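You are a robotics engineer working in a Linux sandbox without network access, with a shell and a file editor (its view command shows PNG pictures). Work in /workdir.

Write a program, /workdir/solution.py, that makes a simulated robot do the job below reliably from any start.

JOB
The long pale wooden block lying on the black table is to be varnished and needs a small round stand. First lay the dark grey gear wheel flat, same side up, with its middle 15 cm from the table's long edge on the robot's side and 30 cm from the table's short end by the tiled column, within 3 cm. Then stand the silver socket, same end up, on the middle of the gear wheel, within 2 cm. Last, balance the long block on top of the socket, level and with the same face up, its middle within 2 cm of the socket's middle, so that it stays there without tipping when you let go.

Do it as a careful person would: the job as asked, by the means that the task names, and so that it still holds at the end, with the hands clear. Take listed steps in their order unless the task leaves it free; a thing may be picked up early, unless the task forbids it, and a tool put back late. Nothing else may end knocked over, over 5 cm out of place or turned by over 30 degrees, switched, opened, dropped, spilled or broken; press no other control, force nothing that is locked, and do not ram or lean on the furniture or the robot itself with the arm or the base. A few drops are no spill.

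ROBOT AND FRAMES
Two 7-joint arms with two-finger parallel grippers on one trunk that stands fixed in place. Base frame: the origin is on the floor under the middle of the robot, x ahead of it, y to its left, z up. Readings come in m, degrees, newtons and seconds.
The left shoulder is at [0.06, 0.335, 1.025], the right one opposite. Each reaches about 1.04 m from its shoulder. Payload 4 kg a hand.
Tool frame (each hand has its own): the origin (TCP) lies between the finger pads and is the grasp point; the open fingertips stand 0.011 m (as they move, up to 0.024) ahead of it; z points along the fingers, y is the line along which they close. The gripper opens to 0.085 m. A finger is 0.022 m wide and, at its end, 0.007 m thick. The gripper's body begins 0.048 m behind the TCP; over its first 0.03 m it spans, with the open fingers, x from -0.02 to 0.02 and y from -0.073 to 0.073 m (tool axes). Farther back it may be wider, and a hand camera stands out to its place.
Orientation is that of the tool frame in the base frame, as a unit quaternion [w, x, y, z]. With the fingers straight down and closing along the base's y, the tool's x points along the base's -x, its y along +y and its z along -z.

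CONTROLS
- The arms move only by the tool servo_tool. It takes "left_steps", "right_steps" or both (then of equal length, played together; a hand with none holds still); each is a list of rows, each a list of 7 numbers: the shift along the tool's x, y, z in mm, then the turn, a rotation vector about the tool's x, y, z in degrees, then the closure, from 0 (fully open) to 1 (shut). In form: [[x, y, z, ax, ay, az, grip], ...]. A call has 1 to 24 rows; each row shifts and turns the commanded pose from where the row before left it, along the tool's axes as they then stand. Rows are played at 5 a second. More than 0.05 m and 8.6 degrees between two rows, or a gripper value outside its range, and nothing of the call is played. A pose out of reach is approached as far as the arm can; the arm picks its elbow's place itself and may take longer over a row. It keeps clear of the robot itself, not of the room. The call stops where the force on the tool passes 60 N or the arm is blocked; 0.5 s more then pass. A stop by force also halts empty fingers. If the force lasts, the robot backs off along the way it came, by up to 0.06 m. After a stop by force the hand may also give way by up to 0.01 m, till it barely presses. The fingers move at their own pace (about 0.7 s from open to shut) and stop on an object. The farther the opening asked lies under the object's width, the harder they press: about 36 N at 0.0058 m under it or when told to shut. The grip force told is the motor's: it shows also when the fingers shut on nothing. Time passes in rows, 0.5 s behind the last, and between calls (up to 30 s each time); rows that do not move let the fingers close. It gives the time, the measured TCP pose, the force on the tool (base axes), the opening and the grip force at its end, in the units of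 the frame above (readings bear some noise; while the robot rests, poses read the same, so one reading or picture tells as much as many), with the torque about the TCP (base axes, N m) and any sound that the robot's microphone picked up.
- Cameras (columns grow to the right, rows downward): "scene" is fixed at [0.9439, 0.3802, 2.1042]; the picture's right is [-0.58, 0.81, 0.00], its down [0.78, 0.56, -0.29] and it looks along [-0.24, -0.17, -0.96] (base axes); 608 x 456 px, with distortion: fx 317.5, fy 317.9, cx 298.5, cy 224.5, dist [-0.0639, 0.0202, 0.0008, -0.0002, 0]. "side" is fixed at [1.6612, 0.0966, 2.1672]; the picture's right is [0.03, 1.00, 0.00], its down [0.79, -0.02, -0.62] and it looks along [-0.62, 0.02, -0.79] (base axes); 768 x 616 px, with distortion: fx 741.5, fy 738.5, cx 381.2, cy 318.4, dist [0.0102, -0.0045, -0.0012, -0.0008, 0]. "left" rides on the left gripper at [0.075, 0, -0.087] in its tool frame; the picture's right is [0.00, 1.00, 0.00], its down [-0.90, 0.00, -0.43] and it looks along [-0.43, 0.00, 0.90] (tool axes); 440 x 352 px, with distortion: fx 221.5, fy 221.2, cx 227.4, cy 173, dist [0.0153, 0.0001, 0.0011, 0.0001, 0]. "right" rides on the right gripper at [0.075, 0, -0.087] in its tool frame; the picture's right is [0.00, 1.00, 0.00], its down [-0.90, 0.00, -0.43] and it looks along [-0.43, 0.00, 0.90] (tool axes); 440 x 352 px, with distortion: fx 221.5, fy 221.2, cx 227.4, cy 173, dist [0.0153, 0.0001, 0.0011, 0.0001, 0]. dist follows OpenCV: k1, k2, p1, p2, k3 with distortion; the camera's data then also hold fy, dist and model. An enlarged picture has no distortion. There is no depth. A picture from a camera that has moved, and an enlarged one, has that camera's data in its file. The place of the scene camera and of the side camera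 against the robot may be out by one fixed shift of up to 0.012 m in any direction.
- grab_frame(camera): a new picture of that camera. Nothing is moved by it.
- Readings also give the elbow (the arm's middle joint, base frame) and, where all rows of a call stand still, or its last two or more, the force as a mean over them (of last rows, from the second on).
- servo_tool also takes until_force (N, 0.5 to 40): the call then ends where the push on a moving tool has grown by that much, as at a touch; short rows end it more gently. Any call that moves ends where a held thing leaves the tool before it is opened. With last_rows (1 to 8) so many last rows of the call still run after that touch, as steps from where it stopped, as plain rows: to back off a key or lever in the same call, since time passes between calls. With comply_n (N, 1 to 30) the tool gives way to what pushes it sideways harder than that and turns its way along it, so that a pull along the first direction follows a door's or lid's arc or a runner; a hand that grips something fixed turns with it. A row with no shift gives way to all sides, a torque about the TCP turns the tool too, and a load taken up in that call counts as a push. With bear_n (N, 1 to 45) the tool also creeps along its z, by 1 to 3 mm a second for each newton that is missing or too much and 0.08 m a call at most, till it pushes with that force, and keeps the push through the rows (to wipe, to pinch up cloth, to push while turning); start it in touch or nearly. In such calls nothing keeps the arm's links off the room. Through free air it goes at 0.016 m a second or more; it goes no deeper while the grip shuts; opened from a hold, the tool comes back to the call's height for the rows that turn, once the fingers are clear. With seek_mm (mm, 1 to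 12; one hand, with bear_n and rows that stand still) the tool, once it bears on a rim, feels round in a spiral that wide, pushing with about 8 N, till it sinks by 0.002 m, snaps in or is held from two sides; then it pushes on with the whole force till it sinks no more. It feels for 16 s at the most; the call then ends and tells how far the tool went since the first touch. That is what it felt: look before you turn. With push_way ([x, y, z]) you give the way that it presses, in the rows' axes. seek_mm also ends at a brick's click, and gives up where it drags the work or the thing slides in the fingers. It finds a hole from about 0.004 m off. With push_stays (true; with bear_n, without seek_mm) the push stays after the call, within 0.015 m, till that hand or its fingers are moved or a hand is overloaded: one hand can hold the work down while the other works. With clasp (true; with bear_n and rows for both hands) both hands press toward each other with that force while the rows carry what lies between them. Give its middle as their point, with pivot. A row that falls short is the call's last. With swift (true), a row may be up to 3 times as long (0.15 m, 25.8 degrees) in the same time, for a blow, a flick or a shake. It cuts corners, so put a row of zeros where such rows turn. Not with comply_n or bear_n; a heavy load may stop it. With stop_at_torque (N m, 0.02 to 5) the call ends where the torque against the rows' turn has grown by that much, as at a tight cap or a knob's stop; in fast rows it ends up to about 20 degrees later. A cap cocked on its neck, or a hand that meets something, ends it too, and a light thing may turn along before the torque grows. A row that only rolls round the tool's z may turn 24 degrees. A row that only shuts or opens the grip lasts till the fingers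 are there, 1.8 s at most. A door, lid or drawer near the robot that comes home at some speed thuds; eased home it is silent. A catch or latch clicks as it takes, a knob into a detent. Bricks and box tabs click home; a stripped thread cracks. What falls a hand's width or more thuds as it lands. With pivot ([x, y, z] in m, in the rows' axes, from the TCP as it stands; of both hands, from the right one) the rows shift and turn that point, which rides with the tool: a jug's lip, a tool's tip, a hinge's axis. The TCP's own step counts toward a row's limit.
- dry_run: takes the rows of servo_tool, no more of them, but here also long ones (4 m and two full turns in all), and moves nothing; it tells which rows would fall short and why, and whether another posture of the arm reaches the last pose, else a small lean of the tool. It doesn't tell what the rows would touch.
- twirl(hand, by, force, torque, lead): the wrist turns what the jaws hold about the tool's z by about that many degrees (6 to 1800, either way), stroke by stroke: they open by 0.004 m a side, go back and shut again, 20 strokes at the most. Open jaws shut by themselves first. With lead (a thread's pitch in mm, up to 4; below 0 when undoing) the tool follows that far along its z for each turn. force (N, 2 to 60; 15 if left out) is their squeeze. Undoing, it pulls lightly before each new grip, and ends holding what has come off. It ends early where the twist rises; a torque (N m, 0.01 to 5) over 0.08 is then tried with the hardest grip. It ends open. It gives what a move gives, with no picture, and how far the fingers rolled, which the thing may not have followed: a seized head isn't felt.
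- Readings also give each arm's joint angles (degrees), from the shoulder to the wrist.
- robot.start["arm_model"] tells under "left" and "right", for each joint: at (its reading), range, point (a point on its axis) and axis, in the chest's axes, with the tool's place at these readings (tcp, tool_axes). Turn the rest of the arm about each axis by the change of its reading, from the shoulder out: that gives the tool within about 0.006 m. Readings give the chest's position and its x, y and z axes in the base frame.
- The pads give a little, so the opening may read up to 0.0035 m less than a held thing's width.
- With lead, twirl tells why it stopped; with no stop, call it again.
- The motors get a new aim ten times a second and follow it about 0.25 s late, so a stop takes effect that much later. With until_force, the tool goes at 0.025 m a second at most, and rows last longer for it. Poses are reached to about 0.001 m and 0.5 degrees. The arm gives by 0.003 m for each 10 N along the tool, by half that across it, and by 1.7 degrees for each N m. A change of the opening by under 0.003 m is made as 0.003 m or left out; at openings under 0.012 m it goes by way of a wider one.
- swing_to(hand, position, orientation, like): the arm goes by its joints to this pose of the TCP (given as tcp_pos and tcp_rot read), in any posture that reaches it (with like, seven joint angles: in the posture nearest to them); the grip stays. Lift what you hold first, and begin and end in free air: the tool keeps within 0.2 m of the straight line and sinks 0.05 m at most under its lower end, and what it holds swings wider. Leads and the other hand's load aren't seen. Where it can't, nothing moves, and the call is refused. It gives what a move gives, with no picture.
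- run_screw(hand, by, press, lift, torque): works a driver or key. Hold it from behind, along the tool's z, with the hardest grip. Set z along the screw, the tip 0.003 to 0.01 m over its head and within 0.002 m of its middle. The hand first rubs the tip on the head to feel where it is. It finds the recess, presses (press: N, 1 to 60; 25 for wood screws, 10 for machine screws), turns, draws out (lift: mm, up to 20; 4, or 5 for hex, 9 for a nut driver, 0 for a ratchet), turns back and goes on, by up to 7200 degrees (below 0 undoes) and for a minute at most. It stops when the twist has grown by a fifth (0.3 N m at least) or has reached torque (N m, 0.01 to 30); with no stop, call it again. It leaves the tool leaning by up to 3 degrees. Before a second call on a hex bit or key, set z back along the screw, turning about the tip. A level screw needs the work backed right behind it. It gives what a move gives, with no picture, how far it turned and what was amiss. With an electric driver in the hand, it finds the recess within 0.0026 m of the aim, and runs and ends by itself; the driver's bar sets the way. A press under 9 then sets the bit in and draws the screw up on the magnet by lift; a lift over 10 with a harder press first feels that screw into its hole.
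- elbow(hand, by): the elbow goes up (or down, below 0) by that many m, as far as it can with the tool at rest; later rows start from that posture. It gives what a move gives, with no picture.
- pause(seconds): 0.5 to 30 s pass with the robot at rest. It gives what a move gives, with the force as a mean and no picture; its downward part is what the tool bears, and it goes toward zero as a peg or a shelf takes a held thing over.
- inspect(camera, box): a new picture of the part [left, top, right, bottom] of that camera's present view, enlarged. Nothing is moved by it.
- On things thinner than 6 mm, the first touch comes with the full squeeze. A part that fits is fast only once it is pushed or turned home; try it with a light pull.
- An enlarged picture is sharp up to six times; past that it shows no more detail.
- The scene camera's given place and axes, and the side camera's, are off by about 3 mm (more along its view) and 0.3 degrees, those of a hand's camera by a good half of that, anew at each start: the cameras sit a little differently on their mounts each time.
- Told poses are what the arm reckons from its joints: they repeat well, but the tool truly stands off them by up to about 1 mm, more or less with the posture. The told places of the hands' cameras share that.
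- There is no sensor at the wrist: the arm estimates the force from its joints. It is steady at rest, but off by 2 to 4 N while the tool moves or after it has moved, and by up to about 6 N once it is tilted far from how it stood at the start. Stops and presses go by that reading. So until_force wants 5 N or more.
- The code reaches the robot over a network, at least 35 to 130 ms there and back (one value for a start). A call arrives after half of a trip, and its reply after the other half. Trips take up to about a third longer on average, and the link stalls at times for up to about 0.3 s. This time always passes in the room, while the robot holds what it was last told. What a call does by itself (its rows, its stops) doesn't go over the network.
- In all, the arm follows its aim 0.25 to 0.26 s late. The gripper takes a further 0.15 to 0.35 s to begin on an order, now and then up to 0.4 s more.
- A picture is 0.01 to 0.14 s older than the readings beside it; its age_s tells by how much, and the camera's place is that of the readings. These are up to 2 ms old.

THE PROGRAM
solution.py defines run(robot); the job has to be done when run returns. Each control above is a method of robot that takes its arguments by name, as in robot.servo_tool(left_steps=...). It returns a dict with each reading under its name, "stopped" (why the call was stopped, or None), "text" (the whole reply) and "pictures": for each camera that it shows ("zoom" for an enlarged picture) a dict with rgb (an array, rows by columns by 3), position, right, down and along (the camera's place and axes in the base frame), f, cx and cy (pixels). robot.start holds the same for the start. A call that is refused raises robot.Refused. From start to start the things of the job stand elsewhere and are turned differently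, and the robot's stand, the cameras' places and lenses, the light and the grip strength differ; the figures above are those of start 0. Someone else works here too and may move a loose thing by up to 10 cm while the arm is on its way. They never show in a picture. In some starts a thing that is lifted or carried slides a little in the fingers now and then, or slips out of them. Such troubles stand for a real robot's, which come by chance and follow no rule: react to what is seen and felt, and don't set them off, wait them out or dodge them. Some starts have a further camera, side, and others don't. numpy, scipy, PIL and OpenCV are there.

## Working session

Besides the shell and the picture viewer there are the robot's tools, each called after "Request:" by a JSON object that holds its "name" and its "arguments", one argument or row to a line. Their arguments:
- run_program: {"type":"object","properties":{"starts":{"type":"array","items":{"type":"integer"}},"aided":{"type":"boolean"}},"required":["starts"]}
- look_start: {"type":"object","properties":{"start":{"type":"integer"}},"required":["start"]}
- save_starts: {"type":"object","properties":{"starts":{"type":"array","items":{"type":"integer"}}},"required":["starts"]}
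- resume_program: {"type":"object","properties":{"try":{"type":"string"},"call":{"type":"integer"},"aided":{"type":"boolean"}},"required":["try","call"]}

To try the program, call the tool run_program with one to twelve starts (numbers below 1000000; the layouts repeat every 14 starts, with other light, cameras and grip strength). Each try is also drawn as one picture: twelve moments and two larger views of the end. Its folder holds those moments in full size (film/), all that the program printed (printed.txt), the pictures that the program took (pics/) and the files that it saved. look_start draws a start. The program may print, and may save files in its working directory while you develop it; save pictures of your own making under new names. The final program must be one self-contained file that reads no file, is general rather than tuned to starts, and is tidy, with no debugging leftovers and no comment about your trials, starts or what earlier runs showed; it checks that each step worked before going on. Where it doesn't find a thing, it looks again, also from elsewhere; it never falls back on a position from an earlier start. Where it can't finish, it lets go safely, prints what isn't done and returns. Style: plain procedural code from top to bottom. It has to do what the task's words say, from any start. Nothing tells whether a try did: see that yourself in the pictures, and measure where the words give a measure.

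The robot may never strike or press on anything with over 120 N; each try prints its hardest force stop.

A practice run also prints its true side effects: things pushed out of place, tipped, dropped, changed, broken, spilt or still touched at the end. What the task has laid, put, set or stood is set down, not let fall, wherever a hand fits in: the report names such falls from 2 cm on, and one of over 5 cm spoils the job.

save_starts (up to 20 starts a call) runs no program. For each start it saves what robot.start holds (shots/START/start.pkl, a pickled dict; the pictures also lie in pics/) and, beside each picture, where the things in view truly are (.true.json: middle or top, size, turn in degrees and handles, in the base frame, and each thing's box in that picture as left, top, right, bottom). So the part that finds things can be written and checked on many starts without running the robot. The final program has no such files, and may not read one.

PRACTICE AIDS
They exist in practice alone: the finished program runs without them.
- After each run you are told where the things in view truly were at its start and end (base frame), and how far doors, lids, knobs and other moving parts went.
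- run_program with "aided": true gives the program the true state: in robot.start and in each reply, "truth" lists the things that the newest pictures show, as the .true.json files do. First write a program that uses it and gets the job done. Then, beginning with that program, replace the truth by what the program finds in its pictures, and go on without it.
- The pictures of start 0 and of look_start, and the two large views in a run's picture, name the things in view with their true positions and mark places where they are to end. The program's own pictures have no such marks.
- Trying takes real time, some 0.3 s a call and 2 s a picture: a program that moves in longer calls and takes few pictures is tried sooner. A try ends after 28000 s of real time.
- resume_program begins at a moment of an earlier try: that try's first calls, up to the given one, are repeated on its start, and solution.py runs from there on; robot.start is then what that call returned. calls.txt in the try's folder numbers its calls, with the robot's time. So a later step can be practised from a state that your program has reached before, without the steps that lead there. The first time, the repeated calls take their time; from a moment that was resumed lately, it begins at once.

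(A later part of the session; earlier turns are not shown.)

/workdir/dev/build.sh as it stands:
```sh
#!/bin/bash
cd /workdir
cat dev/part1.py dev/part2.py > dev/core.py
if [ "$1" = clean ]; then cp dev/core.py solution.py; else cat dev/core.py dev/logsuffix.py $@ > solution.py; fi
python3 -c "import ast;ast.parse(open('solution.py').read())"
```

```bash
cd /workdir && sed -n 420,880p dev/part2.py
```

```text
            shift *= 0.049 / max(np.linalg.norm(shift), 0.049)
            spin *= 8.4 / max(np.linalg.norm(spin), 8.4)
            rows.append(np.r_[1000 * shift @ rot, spin, 1 - state["opening"][hand] / FULLY_OPEN].tolist())
            place, rot = place + shift, rot @ Rotation.from_rotvec(spin, degrees=True).as_matrix()
        state["reading"] = robot.servo_tool(**{hand + "_steps": rows}, **guard)
        note_pose(state, hand, part[len(part) // 2][3])
        if state["reading"]["stopped"]:
            return state["reading"]["stopped"]
    return "out of reach" if np.linalg.norm(state["pose"][hand][:3] - path[-1][:3]) > 0.01 else None


def set_opening(robot, state, hand, opening):
    state["opening"][hand] = opening
    state["reading"] = robot.servo_tool(**{hand + "_steps": [[0, 0, 0, 0, 0, 0, 1 - opening / FULLY_OPEN]]})
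    note_pose(state, hand, state["pose"][hand][3])


def overhead(hand, pose):
    return within_reach(hand, shifted(pose, max(TRAVEL_Z - pose[2], 0) * Z))


def ease_posture(robot, state, hand):
    """Unwinds a resting arm whose shoulder or wrist is twisted, high up and well away from the column."""
    if np.abs(state["reading"][hand + "_joint angles"] - EASY_POSTURE)[:6].max() < 25:
        return
    rest = rest_pose(state, hand)
    roomy = np.array([0.42, np.clip(rest[1], state["table"]["corner"][1] + 0.25, 0.3), TABLE_Z + 0.3, 0, 0])
    follow(robot, state, hand, [roomy], 0.04)
    try:
        state["reading"] = robot.swing_to(hand=hand, position=roomy[:3].tolist(), orientation=[0, 1, 0, 0],
                                          like=EASY_POSTURE.tolist())
        note_pose(state, hand, 0)
    except robot.Refused:
        print("The", hand, "arm stays in its posture.")
    follow(robot, state, hand, [rest], 0.04)


def park(robot, state):
    """Brings the working hand back to its rest."""
    hand, state["working"] = state["working"], None
    if hand is not None:
        follow(robot, state, hand, [overhead(hand, state["pose"][hand])])
        state["opening"][hand] = FULLY_OPEN
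        follow(robot, state, hand, [rest_pose(state, hand)], 0.04)
        ease_posture(robot, state, hand)


def travel(robot, state, hand, pose):
    """Takes an open hand to a pose, over the top of the things unless it is near already."""
    if state["working"] != hand:
        park(robot, state)
    state["working"], state["opening"][hand] = hand, FULLY_OPEN
    here = state["pose"][hand]
    way = [] if is_near(here, pose) else [overhead(hand, here), overhead(hand, pose)]
    return follow(robot, state, hand, way + [pose], 0.035)


def is_near(pose, other):
    return np.linalg.norm(pose[:3] - other[:3]) < 0.04 and np.hypot(*(pose[3:] - other[3:])) < 16


# ---------------------------------------------------------------- looking

def tidy_picture(pic, shift=0.0):
    """The picture with arrays for its axes, and with its camera's place corrected by a shift."""
    pic = dict(pic, **{key: np.array(pic[key], float) for key in ("position", "right", "down", "along")})
    return dict(pic, position=pic["position"] + shift, shift=shift)


def note_mounting(state, hand, pic):
    """Measures by the open fingers how far a hand's camera sits from its told place; the clearest measure is kept."""
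    if grip_width(state, hand) > FULLY_OPEN - 0.002:
        place, rot = tool_frame(state, hand)
        fingers = fit(tidy_picture(pic), dict(name="fingers", pos=place, rot=rot), rot.T, [], 0.006)
        if fingers["score"] > state["mounting"][hand]["score"]:
            state["mounting"][hand] = dict(score=fingers["score"], shift=(place - fingers["pos"]) @ rot)


def picture(robot, state, camera):
    """A new picture; that of a hand's camera is cut off above the gripper's body."""
    pic = dict(robot.grab_frame(camera=camera)["pictures"][camera], camera=camera)
    if camera not in SHOULDER:
        return tidy_picture(pic, state["camera_shift"][camera])
    note_mounting(state, camera, pic)
    place, rot = tool_frame(state, camera)
    last_row = int(project(tidy_picture(pic), place + rot @ [0.015, 0, -0.048])[1])
    return tidy_picture(dict(pic, rgb=pic["rgb"][:last_row]), rot @ state["mounting"][camera]["shift"])


def enlarge(robot, state, pic, point, span):
    """A sharper picture of a span round a point; the picture itself if that would not fit into it."""
    height, width = pic["rgb"].shape[:2]
    half = np.array([width / height, 1]) * span / 2 / pixel_size(pic, point)
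    middle = project(pic, point)
    if half[1] > height / 2 - 2 or not in_picture(pic, middle):
        return pic
    middle = np.clip(middle, half, [width, height] - half)
    reply = robot.inspect(camera=pic["camera"], box=np.r_[middle - half, middle + half].astype(int).tolist())
    return tidy_picture(reply["pictures"]["zoom"], pic["shift"])


def find_table(robot, state):
    """Measures the table's corner with a hand's camera, and sets the fixed cameras right by it."""
    seen = {}
    for camera in state["camera_shift"]:
        pic = picture(robot, state, camera)
        table = fit_table(pic, state["table"], 0.003, 1.0, np.arange(-1.5, 1.6, 0.25))
        if table is not None:
            seen[camera] = table
    state["table"] = next(iter(seen.values()), state["table"])
    for x, y in ((0.02, 0.14), (0.08, 0.20), (0.0, 0.08)):
        view = lookout(state, on_table(state["table"], x, y))
        if view is None:
            continue
        travel(robot, state, *view)
        table = fit_table(picture(robot, state, view[0]), state["table"], 0.0015, 0.3, [0.0])
        if table is not None:
            state["table"] = table
            for camera, rough in seen.items():
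                state["camera_shift"][camera] = table["corner"] - rough["corner"]
            return True
    return bool(seen)


def align_cameras(robot, state):
    """Sets the fixed cameras right by the gear at its place, which a hand's camera has just measured."""
    gear = state["things"]["gear"]
    for camera in state["camera_shift"]:
        seen = confirm(enlarge(robot, state, picture(robot, state, camera), gear["pos"], 0.3), state, gear, 0.045)
        if seen is not None:
            state["camera_shift"][camera] = state["camera_shift"][camera] + gear["pos"] - seen["pos"]
            state["aligned"] = True


def look_for(robot, state, name, point, reach):
    """Looks for a thing about a point with the working hand's camera, and notes it if it is there."""
    pic = picture(robot, state, state["working"])
    thing = None if name == "block" else FINDERS[name](enlarge(robot, state, pic, point, 0.13), state, point, 0.03)
    thing = thing or FINDERS[name](pic, state, point, reach)
    if thing is not None:
        state["things"][name] = dict(thing, measured=True)
    return thing is not None


def look_again(robot, state, name):
    """Measures a thing from where the working hand is; forgets its place if it is not there."""
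    point = state["things"][name]["pos"]
    if look_for(robot, state, name, point, 0.14):
        return True
    if not state["things"].pop(name).get("measured"):
        state["mistaken"].append((name, point))
    return False


def search_points(state, earlier):
    """Points spread over the table, beginning where a thing was last."""
    points = [on_table(state["table"], x, y) for y in (0.42, 0.14, 0.70, 1.0) for x in (0.14, 0.39)]
    if earlier is None:
        return points
    return [earlier["pos"]] + sorted(points, key=lambda point: apart(point, earlier["pos"]))


def search_from_afar(robot, state, pic, name, earlier):
    """Looks for a thing in a fixed camera: first where it was, then all over the table."""
    if earlier is not None:
        near = pic if name == "block" else enlarge(robot, state, pic, earlier["pos"], 0.3)
        seen = confirm(near, state, earlier, 0.015)
        if seen is not None and (name != "block" or seen["details"] > 0.5):
            return earlier
    if name == "block":
        return find_block(pic, state, on_table(state["table"], TABLE_DEPTH / 2, TABLE_LENGTH / 2), 0.55)
    doubtful = []
    for point in search_points(state, earlier):
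        thing = FINDERS[name](enlarge(robot, state, pic, point, 0.42), state, point, 0.17)
        if thing is not None and not any(name == other and apart(spot, thing["pos"]) < 0.02 for other, spot in state["mistaken"]):
            if is_standing(thing):
                return thing
            doubtful.append(thing)
    return max(doubtful, key=lambda thing: thing["outline"] + thing["match"], default=None)


def survey(robot, state):
    """Brings the places of all things up to date with the fixed cameras, the hands being at rest."""
    park(robot, state)
    if is_done(state, "gear") and not state["aligned"]:
        align_cameras(robot, state)
    things, pics = state["things"], {}
    for name in ("block", "gear", "socket"):
        earlier, thing = things.get(name), None
        if earlier and name != "block" and "block" in things and level_gap(earlier["pos"], obstacle_of(things["block"])) < 0.01:
            continue
        for camera in state["camera_shift"]:
            if thing is None:
                pics[camera] = pics.get(camera) or picture(robot, state, camera)
                thing = search_from_afar(robot, state, pics[camera], name, earlier)
        things.pop(name, None)
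        if thing is not None:
            things[name] = thing
    middle = on_table(state["table"], TABLE_DEPTH / 2, TABLE_LENGTH / 2) + SIZE["sander"][2] / 2 * Z
    sander = warm_patch(pics["scene"], state["table"], "sander", middle, 0.55, things.get("block"))
    if sander["match"] > 0.7:
        things["sander"] = sander


def search_with_hands(robot, state, name, points):
    for point in points:
        view = lookout(state, point)
        if view is not None:
            travel(robot, state, *view)
            if look_for(robot, state, name, point, 0.19):
                return True
    return False


# ---------------------------------------------------------------- taking, carrying and setting down

def is_holding(state, plan):
    return -0.006 < grip_width(state, plan["hand"]) - SIZE[plan["name"]][1] < 0.004


def close_picture(robot, state, hand, thing):
    pic = picture(robot, state, hand)
    return enlarge(robot, state, pic, thing["pos"], 0.09) if thing["name"] == "socket" else pic


def lengthwise_shift(robot, state, hand, block):
    """How far the block at the fingers lies along its length from where it should be.

    The hand's camera misses both its ends, so the scene camera looks at what the arm does not hide of it.
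    """
    axis, shifts = np.arange(-125, 126) * 0.002, np.arange(-55, 56) * 0.002
    length, width, depth = SIZE["block"]
    top = block["pos"] + depth / 2 * block["rot"][:, 2]
    pic = enlarge(robot, state, picture(robot, state, "scene"), top, 0.5)
    grid, wood, brighter = wood_colour(pic, state["table"], top, block["rot"], axis, state["things"].get("sander"))
    wood, dark = wood[:, 120:131].mean(1), (brighter[:, 120:131] < 0.5).mean(1)
    balls, radii = arm_balls(hand, state["pose"][hand], FULLY_OPEN)
    ray = (top - pic["position"]) / np.linalg.norm(top - pic["position"])
    in_sight = (np.linalg.norm(np.cross(grid[:, 125, None] - balls, ray), axis=-1) > radii + 0.005).all(1)
    along, across, up = ray @ block["rot"]
    end_face = along * min((depth - 0.006) / abs(up), width / 2 / max(abs(across), 0.01))
    covered = np.abs(axis + end_face / 2 - shifts[:, None]) < (length + abs(end_face)) / 2
    misfit = (~covered * wood + covered * (1 - wood) * dark) @ in_sight
    return shifts[np.argmin(misfit + 100 * np.abs(shifts))]


def is_between_fingers(robot, state, hand, thing):
    if confirm(close_picture(robot, state, hand, thing), state, thing, 0.012) is None:
        return False
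    return thing["name"] != "block" or abs(lengthwise_shift(robot, state, hand, thing)) < 0.012


def close_in(robot, state, plan):
    """Brings the fingers round the thing, checking on the way that it stays put, and grips it."""
    hand, name = plan["hand"], plan["name"]
    state["opening"][hand] = plan["opening"]
    thing, grasp = state["things"][name], plan["grasp"]
    stop = follow(robot, state, hand, [backed_off(grasp, 0.08 if name == "block" else 0.05)], 0.015)
    seen = None if stop else confirm(close_picture(robot, state, hand, thing), state, thing, 0.01)
    if seen is not None:
        if name != "block":
            thing, grasp = seen, shifted(grasp, seen["pos"] - thing["pos"])
        stop = follow(robot, state, hand, [grasp], 0.005, until_force=10)
        if stop and np.linalg.norm(state["pose"][hand][:3] - grasp[:3]) < 0.004:
            stop = None
        if not stop and is_between_fingers(robot, state, hand, thing):
            set_opening(robot, state, hand, 0.0)
            if is_holding(state, plan):
                return True
            set_opening(robot, state, hand, plan["opening"])
    state["failed"].append((hand, grasp))
    follow(robot, state, hand, [backed_off(state["pose"][hand], 0.04), viewpoint(plan, grasp)], 0.015)
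    return False


def pick_up(robot, state, step):
    """Takes what has to be moved next for a step; returns the plan for it, or None with the hand empty."""
    just_seen = None
    for _ in range(8):
        plan = choose_plan(state, step)
        if plan is None:
            unsure = [name for name in STEPS if name in state["things"] and not state["things"][name].get("measured")]
            if not any([search_with_hands(robot, state, name, [state["things"][name]["pos"]]) for name in unsure]):
                return None
        else:
            hand, name, view = plan["hand"], plan["name"], viewpoint(plan, plan["grasp"])
            stop = None
            if just_seen != (hand, name) or not is_near(state["pose"][hand], view):
                stop = travel(robot, state, hand, view)
            elif close_in(robot, state, plan):
                return plan
            if stop or not look_again(robot, state, name):
                state["failed"].append((hand, plan["grasp"]))
                return None
            just_seen = (hand, name)
        if is_done(state, step):
            return None
    return None


def carry(robot, state, plan, end):
    """Takes the held thing to a pose, rising and sinking gently; tells whether it got there, still held.

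    A gear that keeps slipping is drawn along the table all the way.
    """
    hand = plan["hand"]
    slippery = plan["name"] == "gear" and state["lost"].count("gear") > 1
    for load_limit in [0.0] if slippery else [LOAD_LIMIT, LOAD_LIMIT - 0.15, LOAD_LIMIT - 0.3]:
        stop = follow(robot, state, hand, route(state, plan, state["pose"][hand], end, load_limit), 0.021, 0.0025)
        if not stop or "blocked" not in stop:
            break
    return not stop and is_holding(state, plan)


def measure_hold(robot, state, plan):
    """Notes how far the held thing has slid in the fingers; tells whether it is still held well."""
    pose = state["pose"][plan["hand"]]
    thing, sideways = held_thing(plan, pose), axes(pose)[:, 1]
    pic, fits = close_picture(robot, state, plan["hand"], thing), []
    for drop in np.arange(0, 0.03, 0.006):
        guess = dict(thing, pos=thing["pos"] - drop * Z)
        if plan["name"] == "block":
            fits.append(fit(pic, guess, [sideways, Z], [sideways, Z], 0.004))
        else:
            fits.append(fit(pic, slide(pic, [guess], 0.01)[0], [X, Y, Z], [], 0.0015))
    seen = max(fits, key=lambda thing: thing["score"] + thing.get("match", 0))
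    if plan["name"] == "block":
        seen["pos"] = seen["pos"] + lengthwise_shift(robot, state, plan["hand"], seen) * seen["rot"][:, 0]
    if np.linalg.norm(seen["pos"] - thing["pos"]) > 0.007:
        plan["offset"] = (seen["pos"] - pose[:3]) @ axes(pose) * [1, 0, 1]
    pitch = np.degrees(np.arcsin(seen["rot"][:, 2] @ np.cross(Z, sideways)))
    if abs(pitch) > 2:
        plan["rot"] = axes(pose).T @ turn(pitch, -sideways) @ turn(heading_of(thing["rot"][:, 0]))
    return seen["outline"] > 0.5 and abs(pitch) < 10 and apart(seen["pos"], thing["pos"]) < 0.02


def line_up(robot, state, plan):
    """Halts beside the support to measure it and the hold anew; tells whether all is fit for setting down."""
    hand, support, place = plan["hand"], SUPPORT[plan["name"]], plan["place"]
    aside = 0.10 if plan["name"] == "block" else 0.07
    halts = [shifted(place, turn(place[3]) @ [-0.05, side * aside, CARRY_GAP]) for side in (1, -1)]
    prisms = obstacles(state, hand, (plan["name"],))
    halt = min(halts, key=lambda pose: apart(pose, state["pose"][hand]) + 0.03 * min(strain(hand, pose, 0.06, prisms), 50))
    if not carry(robot, state, plan, within_reach(hand, halt)):
        return False
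    if not look_again(robot, state, support) or not is_done(state, support):
        return False
    if not measure_hold(robot, state, plan):
        return False
    plan["place"] = placing_pose(plan, goal_of(state, plan["name"]), place[3], placing_tilts(plan)[0][0])
    return True


def set_down(robot, state, plan):
    """Carries the thing over its place and lowers it till it bears; tells whether it did so about there."""
    hand, place = plan["hand"], plan["place"]
    if not carry(robot, state, plan, shifted(place, CARRY_GAP * Z)):
        return False
    for _ in range(2):
        stop = follow(robot, state, hand, [shifted(place, -0.015 * Z)], 0.0015, until_force=6)
        early = state["pose"][hand][2] - place[2]
        if not is_touch(stop) or early < 0.006:
            break
    return is_touch(stop) and early < 0.018 and is_holding(state, plan)


def is_touch(stop):
    return stop is not None and "force" in stop


def let_go(robot, state, hand):
    """Lowers whatever may be left between the fingers till it bears, opens them and rises."""
    set_opening(robot, state, hand, 0.0)
    pose = state["pose"][hand]
    if grip_width(state, hand) > 0.005:
        follow(robot, state, hand, [np.r_[pose[:2], TABLE_Z + 0.01, pose[3:]]], 0.002, until_force=6)
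        set_opening(robot, state, hand, min(grip_width(state, hand) + 0.02, FULLY_OPEN))
    clear = within_reach(hand, backed_off(state["pose"][hand], 0.06))
    if follow(robot, state, hand, [clear], 0.015):
        follow(robot, state, hand, [clear], 0.015)
    set_opening(robot, state, hand, FULLY_OPEN)


def deliver(robot, state, plan):
    """Sets the held thing down at its place, or on a spare spot if that will not do, and looks at it there."""
    hand, name = plan["hand"], plan["name"]
    on_stack = plan["to_goal"] and name in SUPPORT
    bears = (not on_stack or line_up(robot, state, plan)) and set_down(robot, state, plan)
    if not bears and is_holding(state, plan) and "left the tool" not in (state["reading"]["stopped"] or ""):
        prisms = obstacles(state, hand, (name,)) + [keep_free(state)]
        plan["place"] = best_place(state, plan, spare_spots(state, name), plan["place"][4], prisms)[1]
        bears = plan["place"] is not None and set_down(robot, state, plan)
    state["things"][name] = held_thing(plan, state["pose"][hand])
    if bears:
        set_opening(robot, state, hand, plan["opening"])
        follow(robot, state, hand, [backed_off(plan["place"], 0.05), viewpoint(plan, plan["place"])], 0.012)
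        look_again(robot, state, name)
    else:
        let_go(robot, state, hand)
        state["lost"].append(name)
        resting = dict(state["things"][name], rot=turn(heading_of(state["things"][name]["rot"][:, 0])))
        state["things"][name] = dict(resting, pos=np.r_[resting["pos"][:2], TABLE_Z + SIZE[name][2] / 2])


# ---------------------------------------------------------------- the job

def get_ready(robot, state):
    """Finds the table roughly and brings both hands to their rests, with their cameras ahead."""
    state["table"] = rough_table(tidy_picture(robot.start["pictures"]["scene"]))
    for hand in SHOULDER:
        note_mounting(state, hand, robot.start["pictures"][hand])
    for hand in SHOULDER:
        arm = robot.start["arm_model"][hand]
        note_pose(state, hand, 90 * np.sign(arm["at"][6] * arm["axis"][6][2]))
        rest = rest_pose(state, hand)
        follow(robot, state, hand, [np.r_[rest[:3], state["pose"][hand][3:]], rest], 0.04)
    for hand in SHOULDER:
        ease_posture(robot, state, hand)


def build_stack(robot, state):
    for _ in range(20):
        survey(robot, state)
        step = next((name for name in STEPS if not is_done(state, name)), None)
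        if step is None:
            return
        if step not in state["things"] and not search_with_hands(robot, state, step, search_points(state, None)):
            print("The", step, "cannot be found.")
            return
        plan = None if is_done(state, step) else pick_up(robot, state, step)
        if plan is not None:
            deliver(robot, state, plan)


def run(robot):
    state = dict(reading=robot.start, pose={}, opening={hand: FULLY_OPEN for hand in SHOULDER}, working=None,
                 camera_shift={camera: np.zeros(3) for camera in ("scene", "side") if camera in robot.start["pictures"]},
                 mounting={hand: dict(score=0.7, shift=np.zeros(3)) for hand in SHOULDER}, aligned=False,
                 table=None, things={}, mistaken=[], failed=[], lost=[])
    try:
        get_ready(robot, state)
        if find_table(robot, state):
            build_stack(robot, state)
        else:
            print("The table's corner cannot be found.")
    except robot.Refused as refusal:
        print("The robot refused a call:", refusal)
        if state["working"] is not None and state["opening"][state["working"]] == 0:
            let_go(robot, state, state["working"])
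    park(robot, state)
    for name, words in STEPS.items():
        print("Done:" if is_done(state, name) else "Not done:", words)
```

```bash
cd /workdir && cat dev/t2.py; cat dev/out/t2_before.txt; cat dev/t3.py; cat dev/logsuffix.py; cat dev/chk.py; cat dev/jext.py; cat dev/exp5.py; ls; ls runs 2>/dev/null | tail -20
```

```text
import sys,time; sys.path.insert(0,'/workdir/dev')
from common import load,NAMES
from core import *
np.set_printoptions(suppress=True,precision=3,linewidth=200)
def make(i):
    s,t=load(i); top=[v for v in t.values() if 'top' in v][0]['top']
    st=dict(table=dict(corner=np.array([top[0]-0.2625,top[1]-0.595,0.8]),rot=np.eye(3)),things={},working=None,pose={},failed=[])
    for k,v in t.items():
        if k in NAMES: n=NAMES[k]; st['things'][n]=dict(name=n,pos=np.r_[v['centre'][:2],0.8+SIZE[n][2]/2],rot=turn(v['yaw']),measured=True)
    st['things']['sander']=dict(name='sander',pos=on_table(st['table'],0.395,0.59)+0.0175*Z,rot=turn(90))
    return st
if __name__=='__main__':
  for i in range(14):
    st=make(i)
    for n in STEPS:
      for k in range(4):
        t0=time.time(); p=choose_plan(st,n); t1=time.time()
        if p is None: print(i,n,None); break
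        r=route(st,p,p['grasp'],shifted(p['place'],0.02*Z),LOAD_LIMIT); h=p['hand']
        lb=lambda q:round(least_bend(h,q))
        print(i,p['name'],'goal' if p['to_goal'] else 'SPARE',round(p['cost'],1),h,p['grasp'].round(3).tolist(),p['place'].round(3).tolist(),'d',round(stretch(h,p['grasp']),3),'load',round(shoulder_load(h,p['grasp'],n),2),'r',len(r),round(r[:,2].max()-p['grasp'][2],3),'lb',lb(p['grasp']),lb(viewpoint(p,p['grasp'])),min(map(lb,r)),lb(p['place']),lb(viewpoint(p,p['place'])),round(t1-t0,1))
        st['things'][p['name']]=dict(held_thing(p,p['place']),measured=True)
        if is_done(st,n): break
0 gear goal 3.3 right [0.594, -0.307, 0.818, 0.0, 5.0] [0.685, -0.13, 0.818, 10.0, 5.0] d 0.518 load 2.45 r 11 0.02 lb 42 56 45 59 71 0.5
0 socket goal 4.4 left [0.786, 0.085, 0.831, -20.0, 25.0] [0.682, -0.128, 0.857, -30.0, 25.0] d 0.643 load 2.93 r 15 0.046 lb 39 43 40 44 49 0.5
0 block goal 7.2 right [0.582, 0.231, 0.838, 88.0, 25.0] [0.683, -0.131, 0.902, 30.0, 25.0] d 0.683 load 3.25 r 21 0.084 lb 56 73 30 33 55 0.4
1 gear goal 14.8 right [0.926, -0.289, 0.821, 0.0, 40.0] [0.635, -0.131, 0.821, -30.0, 40.0] d 0.67 load 3.52 r 19 0.02 lb 25 27 16 22 33 0.2
1 socket goal 2.9 right [0.618, -0.221, 0.828, 60.0, 0.0] [0.634, -0.13, 0.854, 40.0, 0.0] d 0.581 load 2.46 r 7 0.046 lb 56 70 60 66 80 1.1
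1 block goal 6.7 left [0.624, 0.191, 0.837, -92.0, 15.0] [0.634, -0.129, 0.901, -40.0, 15.0] d 0.581 load 2.63 r 19 0.084 lb 55 81 55 64 88 0.5
2 gear goal 10.9 right [0.903, -0.229, 0.821, 10.0, 35.0] [0.686, -0.129, 0.821, 60.0, 35.0] d 0.674 load 3.5 r 14 0.02 lb 32 34 23 24 34 0.2
2 socket goal 4.5 left [0.8, 0.098, 0.831, -20.0, 25.0] [0.683, -0.128, 0.857, -30.0, 25.0] d 0.652 load 2.97 r 16 0.046 lb 40 45 43 44 49 0.5
2 block goal 8.7 right [0.625, 0.213, 0.838, 81.0, 30.0] [0.684, -0.131, 0.902, 40.0, 30.0] d 0.674 load 3.26 r 21 0.084 lb 48 65 19 27 50 0.4
3 gear goal 7.7 right [0.835, -0.059, 0.821, 20.0, 30.0] [0.686, -0.13, 0.821, -20.0, 30.0] d 0.671 load 3.43 r 11 0.02 lb 37 40 28 27 36 0.3
3 socket goal 4.4 left [0.798, 0.06, 0.831, -20.0, 25.0] [0.683, -0.128, 0.857, -30.0, 25.0] d 0.662 load 3.02 r 14 0.046 lb 42 46 45 44 49 0.5
3 block goal 8.4 left [0.661, 0.169, 0.838, -92.0, 25.0] [0.684, -0.129, 0.902, -40.0, 25.0] d 0.614 load 2.81 r 22 0.084 lb 58 83 52 49 67 0.4
4 gear goal 9.0 right [0.871, -0.444, 0.821, -10.0, 30.0] [0.685, -0.18, 0.821, -20.0, 30.0] d 0.667 load 3.41 r 19 0.02 lb 36 40 23 22 32 0.2
4 socket goal 31.0 left [0.976, 0.0, 0.84, -20.0, 55.0] [0.683, -0.173, 0.866, -80.0, 55.0] d 0.722 load 3.47 r 19 0.046 lb 22 17 9 28 34 0.3
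4 block goal 4.9 right [0.588, -0.013, 0.836, 88.0, 5.0] [0.684, -0.18, 0.9, 40.0, 5.0] d 0.616 load 2.78 r 13 0.084 lb 60 87 59 69 99 0.7
5 gear goal 2.4 right [0.7, -0.01, 0.82, 30.0, 15.0] [0.685, -0.08, 0.82, 20.0, 15.0] d 0.645 load 3.16 r 5 0.02 lb 50 58 45 43 52 0.5
5 socket goal 7.1 right [0.866, -0.038, 0.83, 20.0, 35.0] [0.682, -0.084, 0.856, 60.0, 35.0] d 0.684 load 3.19 r 12 0.046 lb 35 37 25 26 36 0.4
5 block goal 5.0 right [0.563, 0.201, 0.838, 88.0, 20.0] [0.683, -0.081, 0.902, 40.0, 20.0] d 0.667 load 3.14 r 19 0.084 lb 56 77 48 45 69 0.5
6 gear goal 2.9 left [0.751, 0.001, 0.82, -30.0, 20.0] [0.635, -0.08, 0.82, -30.0, 20.0] d 0.668 load 3.32 r 9 0.02 lb 49 54 41 38 46 0.4
6 socket goal 14.3 right [0.956, -0.113, 0.829, 10.0, 45.0] [0.63, -0.077, 0.855, -30.0, 45.0] d 0.706 load 3.36 r 19 0.046 lb 28 27 17 30 41 0.2
6 block goal 5.2 left [0.646, 0.213, 0.837, -92.0, 10.0] [0.634, -0.08, 0.901, -40.0, 10.0] d 0.603 load 2.71 r 19 0.084 lb 59 85 61 69 94 0.4
7 gear goal 3.8 right [0.635, -0.345, 0.82, -20.0, 15.0] [0.636, -0.13, 0.82, 10.0, 15.0] d 0.509 load 2.5 r 13 0.02 lb 31 43 34 34 45 0.5
7 socket goal 3.3 right [0.782, -0.135, 0.83, 20.0, 20.0] [0.633, -0.131, 0.856, 20.0, 20.0] d 0.651 load 2.93 r 9 0.046 lb 46 53 32 29 40 0.5
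7 block goal 6.0 left [0.662, 0.1, 0.837, -92.0, 15.0] [0.635, -0.129, 0.901, -40.0, 15.0] d 0.634 load 2.89 r 16 0.084 lb 61 87 63 64 88 0.4
8 gear goal 2.6 right [0.757, -0.223, 0.819, -10.0, 10.0] [0.636, -0.08, 0.819, 0.0, 10.0] d 0.663 load 3.19 r 11 0.02 lb 59 69 49 47 58 0.3
8 socket goal 25.3 right [0.983, -0.043, 0.827, 10.0, 55.0] [0.63, -0.076, 0.853, -40.0, 55.0] d 0.718 load 3.46 r 19 0.046 lb 20 16 12 42 52 0.2
8 block goal 3.0 right [0.542, 0.104, 0.836, 88.0, 5.0] [0.635, -0.08, 0.9, 50.0, 5.0] d 0.644 load 2.92 r 14 0.084 lb 64 92 61 66 99 0.6
9 gear goal 11.5 right [0.912, -0.222, 0.821, 10.0, 35.0] [0.685, -0.08, 0.821, -20.0, 35.0] d 0.684 load 3.54 r 15 0.02 lb 34 36 22 27 36 0.2
9 socket goal 15.0 left [0.948, 0.033, 0.829, -20.0, 45.0] [0.683, -0.075, 0.855, -70.0, 45.0] d 0.719 load 3.41 r 17 0.046 lb 33 30 19 23 30 0.3
9 block goal 8.4 left [0.736, 0.238, 0.838, -92.0, 20.0] [0.683, -0.079, 0.902, -40.0, 20.0] d 0.688 load 3.13 r 20 0.084 lb 75 97 58 55 77 0.3
10 gear goal 17.5 right [0.941, -0.314, 0.821, 0.0, 40.0] [0.635, -0.131, 0.821, -30.0, 40.0] d 0.683 load 3.59 r 20 0.02 lb 28 29 16 22 33 0.1
10 socket goal 2.9 right [0.629, -0.232, 0.828, 50.0, 0.0] [0.634, -0.13, 0.854, 30.0, 0.0] d 0.589 load 2.5 r 7 0.046 lb 58 71 61 66 80 1.0
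10 block goal 3.6 right [0.528, 0.034, 0.835, 88.0, 0.0] [0.634, -0.13, 0.899, 50.0, 0.0] d 0.608 load 2.72 r 13 0.084 lb 61 90 63 72 103 0.7
11 gear goal 2.5 right [0.545, -0.17, 0.817, 20.0, 0.0] [0.636, -0.13, 0.817, 20.0, 0.0] d 0.522 load 2.42 r 7 0.02 lb 48 62 50 61 74 0.8
11 socket goal 3.0 right [0.753, -0.094, 0.83, 20.0, 15.0] [0.634, -0.131, 0.856, 20.0, 15.0] d 0.662 load 2.93 r 9 0.046 lb 54 62 41 38 50 0.7
11 block goal 11.3 left [0.763, 0.122, 0.838, -85.0, 20.0] [0.635, -0.129, 0.902, -50.0, 20.0] d 0.709 load 3.28 r 17 0.084 lb 76 91 57 54 76 0.1
12 gear goal 24.6 right [0.887, -0.126, 0.821, -30.0, 45.0] [0.587, 0.07, 0.821, -10.0, 45.0] d 0.713 load 3.64 r 22 0.02 lb 52 55 17 23 32 0.1
12 socket goal 8.9 left [0.858, -0.008, 0.83, -20.0, 35.0] [0.584, 0.074, 0.856, -70.0, 35.0] d 0.694 load 3.24 r 17 0.046 lb 37 39 18 22 34 0.4
12 block goal 3.3 left [0.701, 0.207, 0.835, -92.0, 0.0] [0.585, 0.07, 0.899, -60.0, 0.0] d 0.665 load 2.99 r 13 0.084 lb 71 97 71 68 102 0.3
13 gear goal 6.9 right [0.848, -0.181, 0.821, 10.0, 25.0] [0.685, -0.18, 0.821, -10.0, 25.0] d 0.676 load 3.41 r 11 0.02 lb 45 48 27 24 33 0.2
13 socket goal 5.4 left [0.797, -0.023, 0.831, -30.0, 30.0] [0.681, -0.177, 0.857, -40.0, 30.0] d 0.67 load 3.09 r 12 0.046 lb 38 41 37 38 42 0.5
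13 block goal 5.9 right [0.636, 0.066, 0.837, 88.0, 15.0] [0.684, -0.181, 0.901, 30.0, 15.0] d 0.666 load 3.08 r 16 0.084 lb 62 88 43 50 76 0.5
from t2 import *
st=make(12); p=choose_plan(st,'gear'); print(p['grasp'],p['place'])
r=route(st,p,p['grasp'],shifted(p['place'],0.02*Z),LOAD_LIMIT)
for q in r: print(q.round(3),round(shoulder_load('right',q,'gear'),2),round(strain('right',q,0.079,obstacles(st,'right',('gear',))),1))
print({k:v['pos'] for k,v in st['things'].items()})


# ---- development logging
import time as _time, traceback as _tb, pickle as _pk
_notes = []
def _fmt(v):
    if isinstance(v, np.ndarray) and v.ndim == 2 and v.shape[1] == 5:
        return "route%d %s..%s zmax %.3f zmin %.3f" % (len(v), _fmt(v[0]), _fmt(v[-1]), v[:, 2].max(), v[:, 2].min())
    if isinstance(v, str): return v.split(";")[0][-60:]
    if isinstance(v, np.ndarray):
        return "[" + " ".join(("%.4f" % x if abs(x) < 2 else "%.1f" % x).rstrip("0") for x in v.ravel()) + "]"
        if "rgb" in v: return "<pic>"
        if "reading" in v: return "<state>"
        if "corner" in v: return "table(%s yaw %.2f)" % (_fmt(v["corner"]), heading_of(v["rot"][:, 0]))
        if "grasp" in v:
            return "plan(%s %s goal=%s open=%.3f grasp=%s place=%s cost=%.1f off=%s)" % (v.get("hand"), v["name"], v.get("to_goal"), v["opening"], _fmt(v["grasp"]), _fmt(v.get("place")), v["cost"], _fmt(v["offset"]))
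        if "pos" in v and "name" in v:
            return "%s(%s hd %.1f up %s %s)" % (v["name"], _fmt(v["pos"]), heading_of(v["rot"][:, 0]), _fmt(np.round(v["rot"][:, 2], 2)), " ".join("%s=%.2f" % (k, v[k]) for k in ("match", "outline", "details", "measured") if k in v))
        return "{..}"
    if isinstance(v, (list, tuple)):
        return "[" + ", ".join(_fmt(x) for x in v[:4]) + ("...]" if len(v) > 4 else "]")
    if isinstance(v, float): return "%.4f" % v
    if hasattr(v, "servo_tool"): return ""
    return str(v)
def _arm(st, hand):
    pose = st["pose"][hand]; out = (wrist_of(pose) - SHOULDER[hand]) / stretch(hand, pose)
    up = Z - out[2] * out; up /= np.linalg.norm(up); e = np.array(st["reading"][hand + "_elbow"]) - SHOULDER[hand]
    return "J=%s psi=%.0f lb=%.0f" % (np.round(st["reading"][hand + "_joint angles"]).astype(int).tolist(), np.degrees(np.arctan2(e @ np.cross(out, up), e @ up)), least_bend(hand, pose))
_depth = [0]; _st = [None]
def _note(s):
    t = _st[0]["reading"].get("time_s", 0) if _st[0] else 0
    with open("notes.txt", "a") as f: f.write("%6.1f %s%s\n" % (t, "  " * _depth[0], s))
def _wrap(name, enter=False, extra=None):
    f = globals()[name]
    def g(*a, **k):
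        for x in a:
            if isinstance(x, dict) and "reading" in x: _st[0] = x
        args = ", ".join(s for s in (_fmt(x) for x in a) if s not in ("", "<state>", "<pic>"))
        if enter: _note("> %s(%s)" % (name, args)); _depth[0] += 1
        t = _time.process_time()
        try: r = f(*a, **k)
        finally:
            if enter: _depth[0] -= 1
        _note("%s %s(%s) = %s %s [%.1fs]" % ("<" if enter else "-", name, "" if enter else args, _fmt(r), extra(a, r) if extra else "", _time.process_time() - t))
        return r
    globals()[name] = g
    for k in FINDERS:
        if FINDERS[k] is f: FINDERS[k] = g
for _n in ("pick_up", "deliver", "close_in", "line_up", "set_down", "let_go", "find_table", "look_again", "search_with_hands"): _wrap(_n, True)
_wrap("survey", True, lambda a, r: "; ".join(_fmt(t) for t in a[1]["things"].values()))
for _n in ("choose_plan", "confirm", "find_gear", "find_socket", "find_block", "fit_table", "rough_table", "lengthwise_shift"): _wrap(_n)
_wrap("align_cameras", True, lambda a, r: " ".join(k + _fmt(v + np.zeros(3)) for k, v in a[1]["camera_shift"].items()))
_wrap("measure_hold", True, lambda a, r: _fmt(a[2]))
_wrap("follow", False, lambda a, r: "at %s w=%.4f gf=%.1f F=%s %s" % (_fmt(a[1]["pose"][a[2]]), grip_width(a[1], a[2]), a[1]["reading"][a[2] + "_grasp_force"], a[1]["reading"][a[2] + "_wrist_force"], _arm(a[1], a[2])))
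_wrap("set_opening", False, lambda a, r: "w=%.4f gf=%.1f" % (grip_width(a[1], a[2]), a[1]["reading"][a[2] + "_grasp_force"]))
_fit = fit
def fit(*a, **k):
    r = _fit(*a, **k)
    import sys
    if sys._getframe(1).f_code.co_name in ("measure_hold", "confirm"): _note("  fit " + _fmt(r))
    return r
_settle = settle
def settle(*a, **k):
    r = _settle(*a, **k)
    import sys
    if sys._getframe(1).f_code.co_name in ("confirm",): _note("  settle " + _fmt(r))
    return r
_run = run
class _Robot:
    def __init__(self, robot): self._r = robot; self.start = robot.start; self.Refused = robot.Refused; self.n = 0; self.k = 0
    def __getattr__(self, name):
        f = getattr(self._r, name)
        def g(**k):
            self.n += 1
            r = f(**k)
            if name in ("grab_frame", "inspect"): _note("  (call %d %s %s)" % (self.n, name, k))
            if r.get("stopped") or "thud" in r.get("text", ""): _note("  (call %d stopped: %s | %s)" % (self.n, r.get("stopped"), " ".join(l for l in r["text"].split("\n") if "thud" in l or "sound" in l)))
            return r
        return g
def run(robot):
    open("notes.txt", "w").close(); _depth[0] = 0; _st[0] = None
    try: _run(_Robot(robot))
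    except Exception:
        _note(_tb.format_exc()); raise

_ls = lengthwise_shift
def lengthwise_shift(robot, state, hand, block):
    import os
    with open("ls_%d.pkl" % robot.n, "wb") as f: _pk.dump(({k: v for k, v in state.items() if k != "reading"}, hand, block), f)
    return _ls(robot, state, hand, block)
"""summarises runs: python3 dev/chk.py 009"""
import sys,glob,re
for R in sorted(glob.glob('/workdir/runs/%s_*'%sys.argv[1]),key=lambda s:int(s.split('start')[-1].split('_')[0])):
    try: L=open(R+'/notes.txt').read().split('\n')
    except: continue
    ev=[]
    for l in L:
        t=l[:6].strip(); b=l[7:].strip()
        if b.startswith('< close_in() = False'): ev.append(t+' close_in!')
        if b.startswith('< pick_up() = None'): ev.append(t+' pick_up!')
        if b.startswith('< pick_up() = plan'): ev.append(' '.join(b.split('plan(')[1].split()[:3]).replace('goal=True','').replace('goal=False','SPARE'))
        if b.startswith('< line_up() = False'): ev.append(t+' line_up!')
        if b.startswith('< set_down() = False'): ev.append(t+' set_down!')
        if b.startswith('< look_again() = False'): ev.append(t+' lost!')
        if b.startswith('> search_with'): ev.append(t+' search')
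        if 'left the tool' in b and b.startswith('(call'): ev.append(t+' SLIP')
        if 'blocked' in b and b.startswith('(call'): ev.append(t+' BLOCKED')
        if 'thud' in b and b.startswith('(call'): ev.append(t+' THUD')
        if b.startswith('- follow') and 'out of reach' in b: ev.append(t+' REACH')
        if 'Traceback' in b: ev.append('CRASH')
    print(R.split('/')[-1], '|'.join(ev))
import sys,glob,re,numpy as np
for pre in sys.argv[1:]:
  for R in sorted(glob.glob('/workdir/runs/%s_*'%pre),key=lambda s:int(s.split('start')[-1].split('_')[0])):
    for hand in ('left','right'):
        J=[]
        for l in open(R+'/notes.txt'):
            m=re.search(r'follow\((\w+),.*J=\[(.*?)\] psi=(-?\d+)',l)
            if m and m.group(1)==hand: J.append([int(x) for x in m.group(2).split(',')]+[int(m.group(3))])
        J=np.array(J)
        if len(J)>2: print(R.split('/')[-1],hand[0],' '.join('%4d..%-4d'%(a,b) for a,b in zip(J.min(0),J.max(0))))


# practice only: lay the socket on its side once, and hide the side camera
_deliver = deliver
_tipped = []
def deliver(robot, state, plan):
    if plan["name"] != "socket" or _tipped:
        return _deliver(robot, state, plan)
    _tipped.append(1)
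    hand = plan["hand"]; rng = np.random.default_rng(int(abs(robot.start["left_tcp_pos"][1]) * 1e4))
    gear = state["things"]["gear"]["pos"]
    prisms = obstacles(state, hand, ("socket",))
    best = None
    for k in range(4000):
        spot = np.r_[gear[:2] + rng.uniform(-0.13, 0.13, 2), TABLE_Z + 0.036]
        pose = np.r_[spot, rng.uniform(-70, 70), plan["grasp"][4] + (55 if plan["grasp"][4] < 15 else -55)]
        if apart(spot, gear) > 0.085 and inside_table(state["table"], spot) > 0.09 and strain(hand, pose, 0.085, prisms) < 30:
            best = pose; break
    _note("TIP %s" % _fmt(best))
    if best is None: return _deliver(robot, state, plan)
    here = state["pose"][hand]
    follow(robot, state, hand, [within_reach(hand, shifted(here, 0.09 * Z)), shifted(best, 0.08 * Z), best], 0.015)
    set_opening(robot, state, hand, 0.085)
    follow(robot, state, hand, [shifted(best, 0.09 * Z)], 0.015)
    state["things"]["socket"] = dict(name="socket", pos=np.r_[best[:2], TABLE_Z + 0.019], rot=np.eye(3))
_run0 = _run
def _run(robot):
    _tipped.clear()
    robot.start = dict(robot.start, pictures={k: v for k, v in robot.start["pictures"].items() if k != "side"})
    _run0(robot)
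dev
pics
runs
shots
solution.py
start0
016_start133
017_start133
018_start124
018_start128
018_start133
018_start134
018_start135
018_start136
018_start137
018_start138
018_start139
018_start140
018_start141
018_start142
019_start128
019_start135
019_start136
019_start137
019_start138
019_start141
```

```bash
cd /workdir && dev/build.sh && cd dev && python3 t3.py; python3 t2.py > out/t2_now.txt; diff <(cut -d' ' -f1-15 out/t2_before.txt) <(cut -d' ' -f1-15 out/t2_now.txt)
```

```text
[  0.887  -0.125   0.821 -20.     35.   ] [  0.586   0.07    0.821 -10.     35.   ]
[  0.887  -0.125   0.824 -20.     35.   ] 3.63 6.7
[  0.87   -0.114   0.824 -19.444  35.   ] 3.57 7.6
[  0.853  -0.104   0.843 -18.889  35.   ] 3.5 inf
[  0.837  -0.093   0.843 -18.333  35.   ] 3.45 inf
[  0.82   -0.082   0.843 -17.778  35.   ] 3.39 inf
[  0.803  -0.071   0.841 -17.222  35.   ] 3.34 inf
[  0.787  -0.06    0.841 -16.667  35.   ] 3.29 inf
[  0.77   -0.049   0.841 -16.111  35.   ] 3.24 inf
[  0.753  -0.039   0.841 -15.556  35.   ] 3.19 4.7
[  0.737  -0.028   0.841 -15.     35.   ] 3.14 3.8
[  0.72   -0.017   0.841 -14.444  35.   ] 3.1 3.1
[  0.703  -0.006   0.855 -13.889  35.   ] 3.05 2.7
[  0.687   0.005   0.858 -13.333  35.   ] 3.01 2.5
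[  0.67    0.016   0.878 -12.778  35.   ] 2.96 2.1
[  0.653   0.026   0.878 -12.222  35.   ] 2.93 2.9
[  0.636   0.037   0.878 -11.667  35.   ] 2.89 2.4
[  0.62    0.048   0.87  -11.111  35.   ] 2.87 2.0
[  0.603   0.059   0.85  -10.556  35.   ] 2.86 1.7
[  0.586   0.07    0.841 -10.     35.   ] 2.84 1.8
{'gear': array([ 0.886, -0.125,  0.813]), 'socket': array([ 0.862, -0.01 ,  0.819]), 'block': array([0.701, 0.207, 0.825]), 'sander': array([0.831, 0.36 , 0.818])}
7c7
< 2 gear goal 10.9 right [0.903, -0.229, 0.821, 10.0, 35.0] [0.686, -0.129, 0.821, 60.0, 35.0]
---
> 2 gear goal 10.9 right [0.903, -0.229, 0.821, 10.0, 35.0] [0.686, -0.13, 0.821, -20.0, 35.0]
17c17
< 5 socket goal 7.1 right [0.866, -0.038, 0.83, 20.0, 35.0] [0.682, -0.084, 0.856, 60.0, 35.0]
---
> 5 socket goal 7.2 right [0.866, -0.038, 0.83, 20.0, 35.0] [0.68, -0.079, 0.856, -10.0, 35.0]
37c37
< 12 gear goal 24.6 right [0.887, -0.126, 0.821, -30.0, 45.0] [0.587, 0.07, 0.821, -10.0, 45.0]
---
> 12 gear goal 22.6 right [0.887, -0.125, 0.821, -20.0, 35.0] [0.586, 0.07, 0.821, -10.0, 35.0]
```

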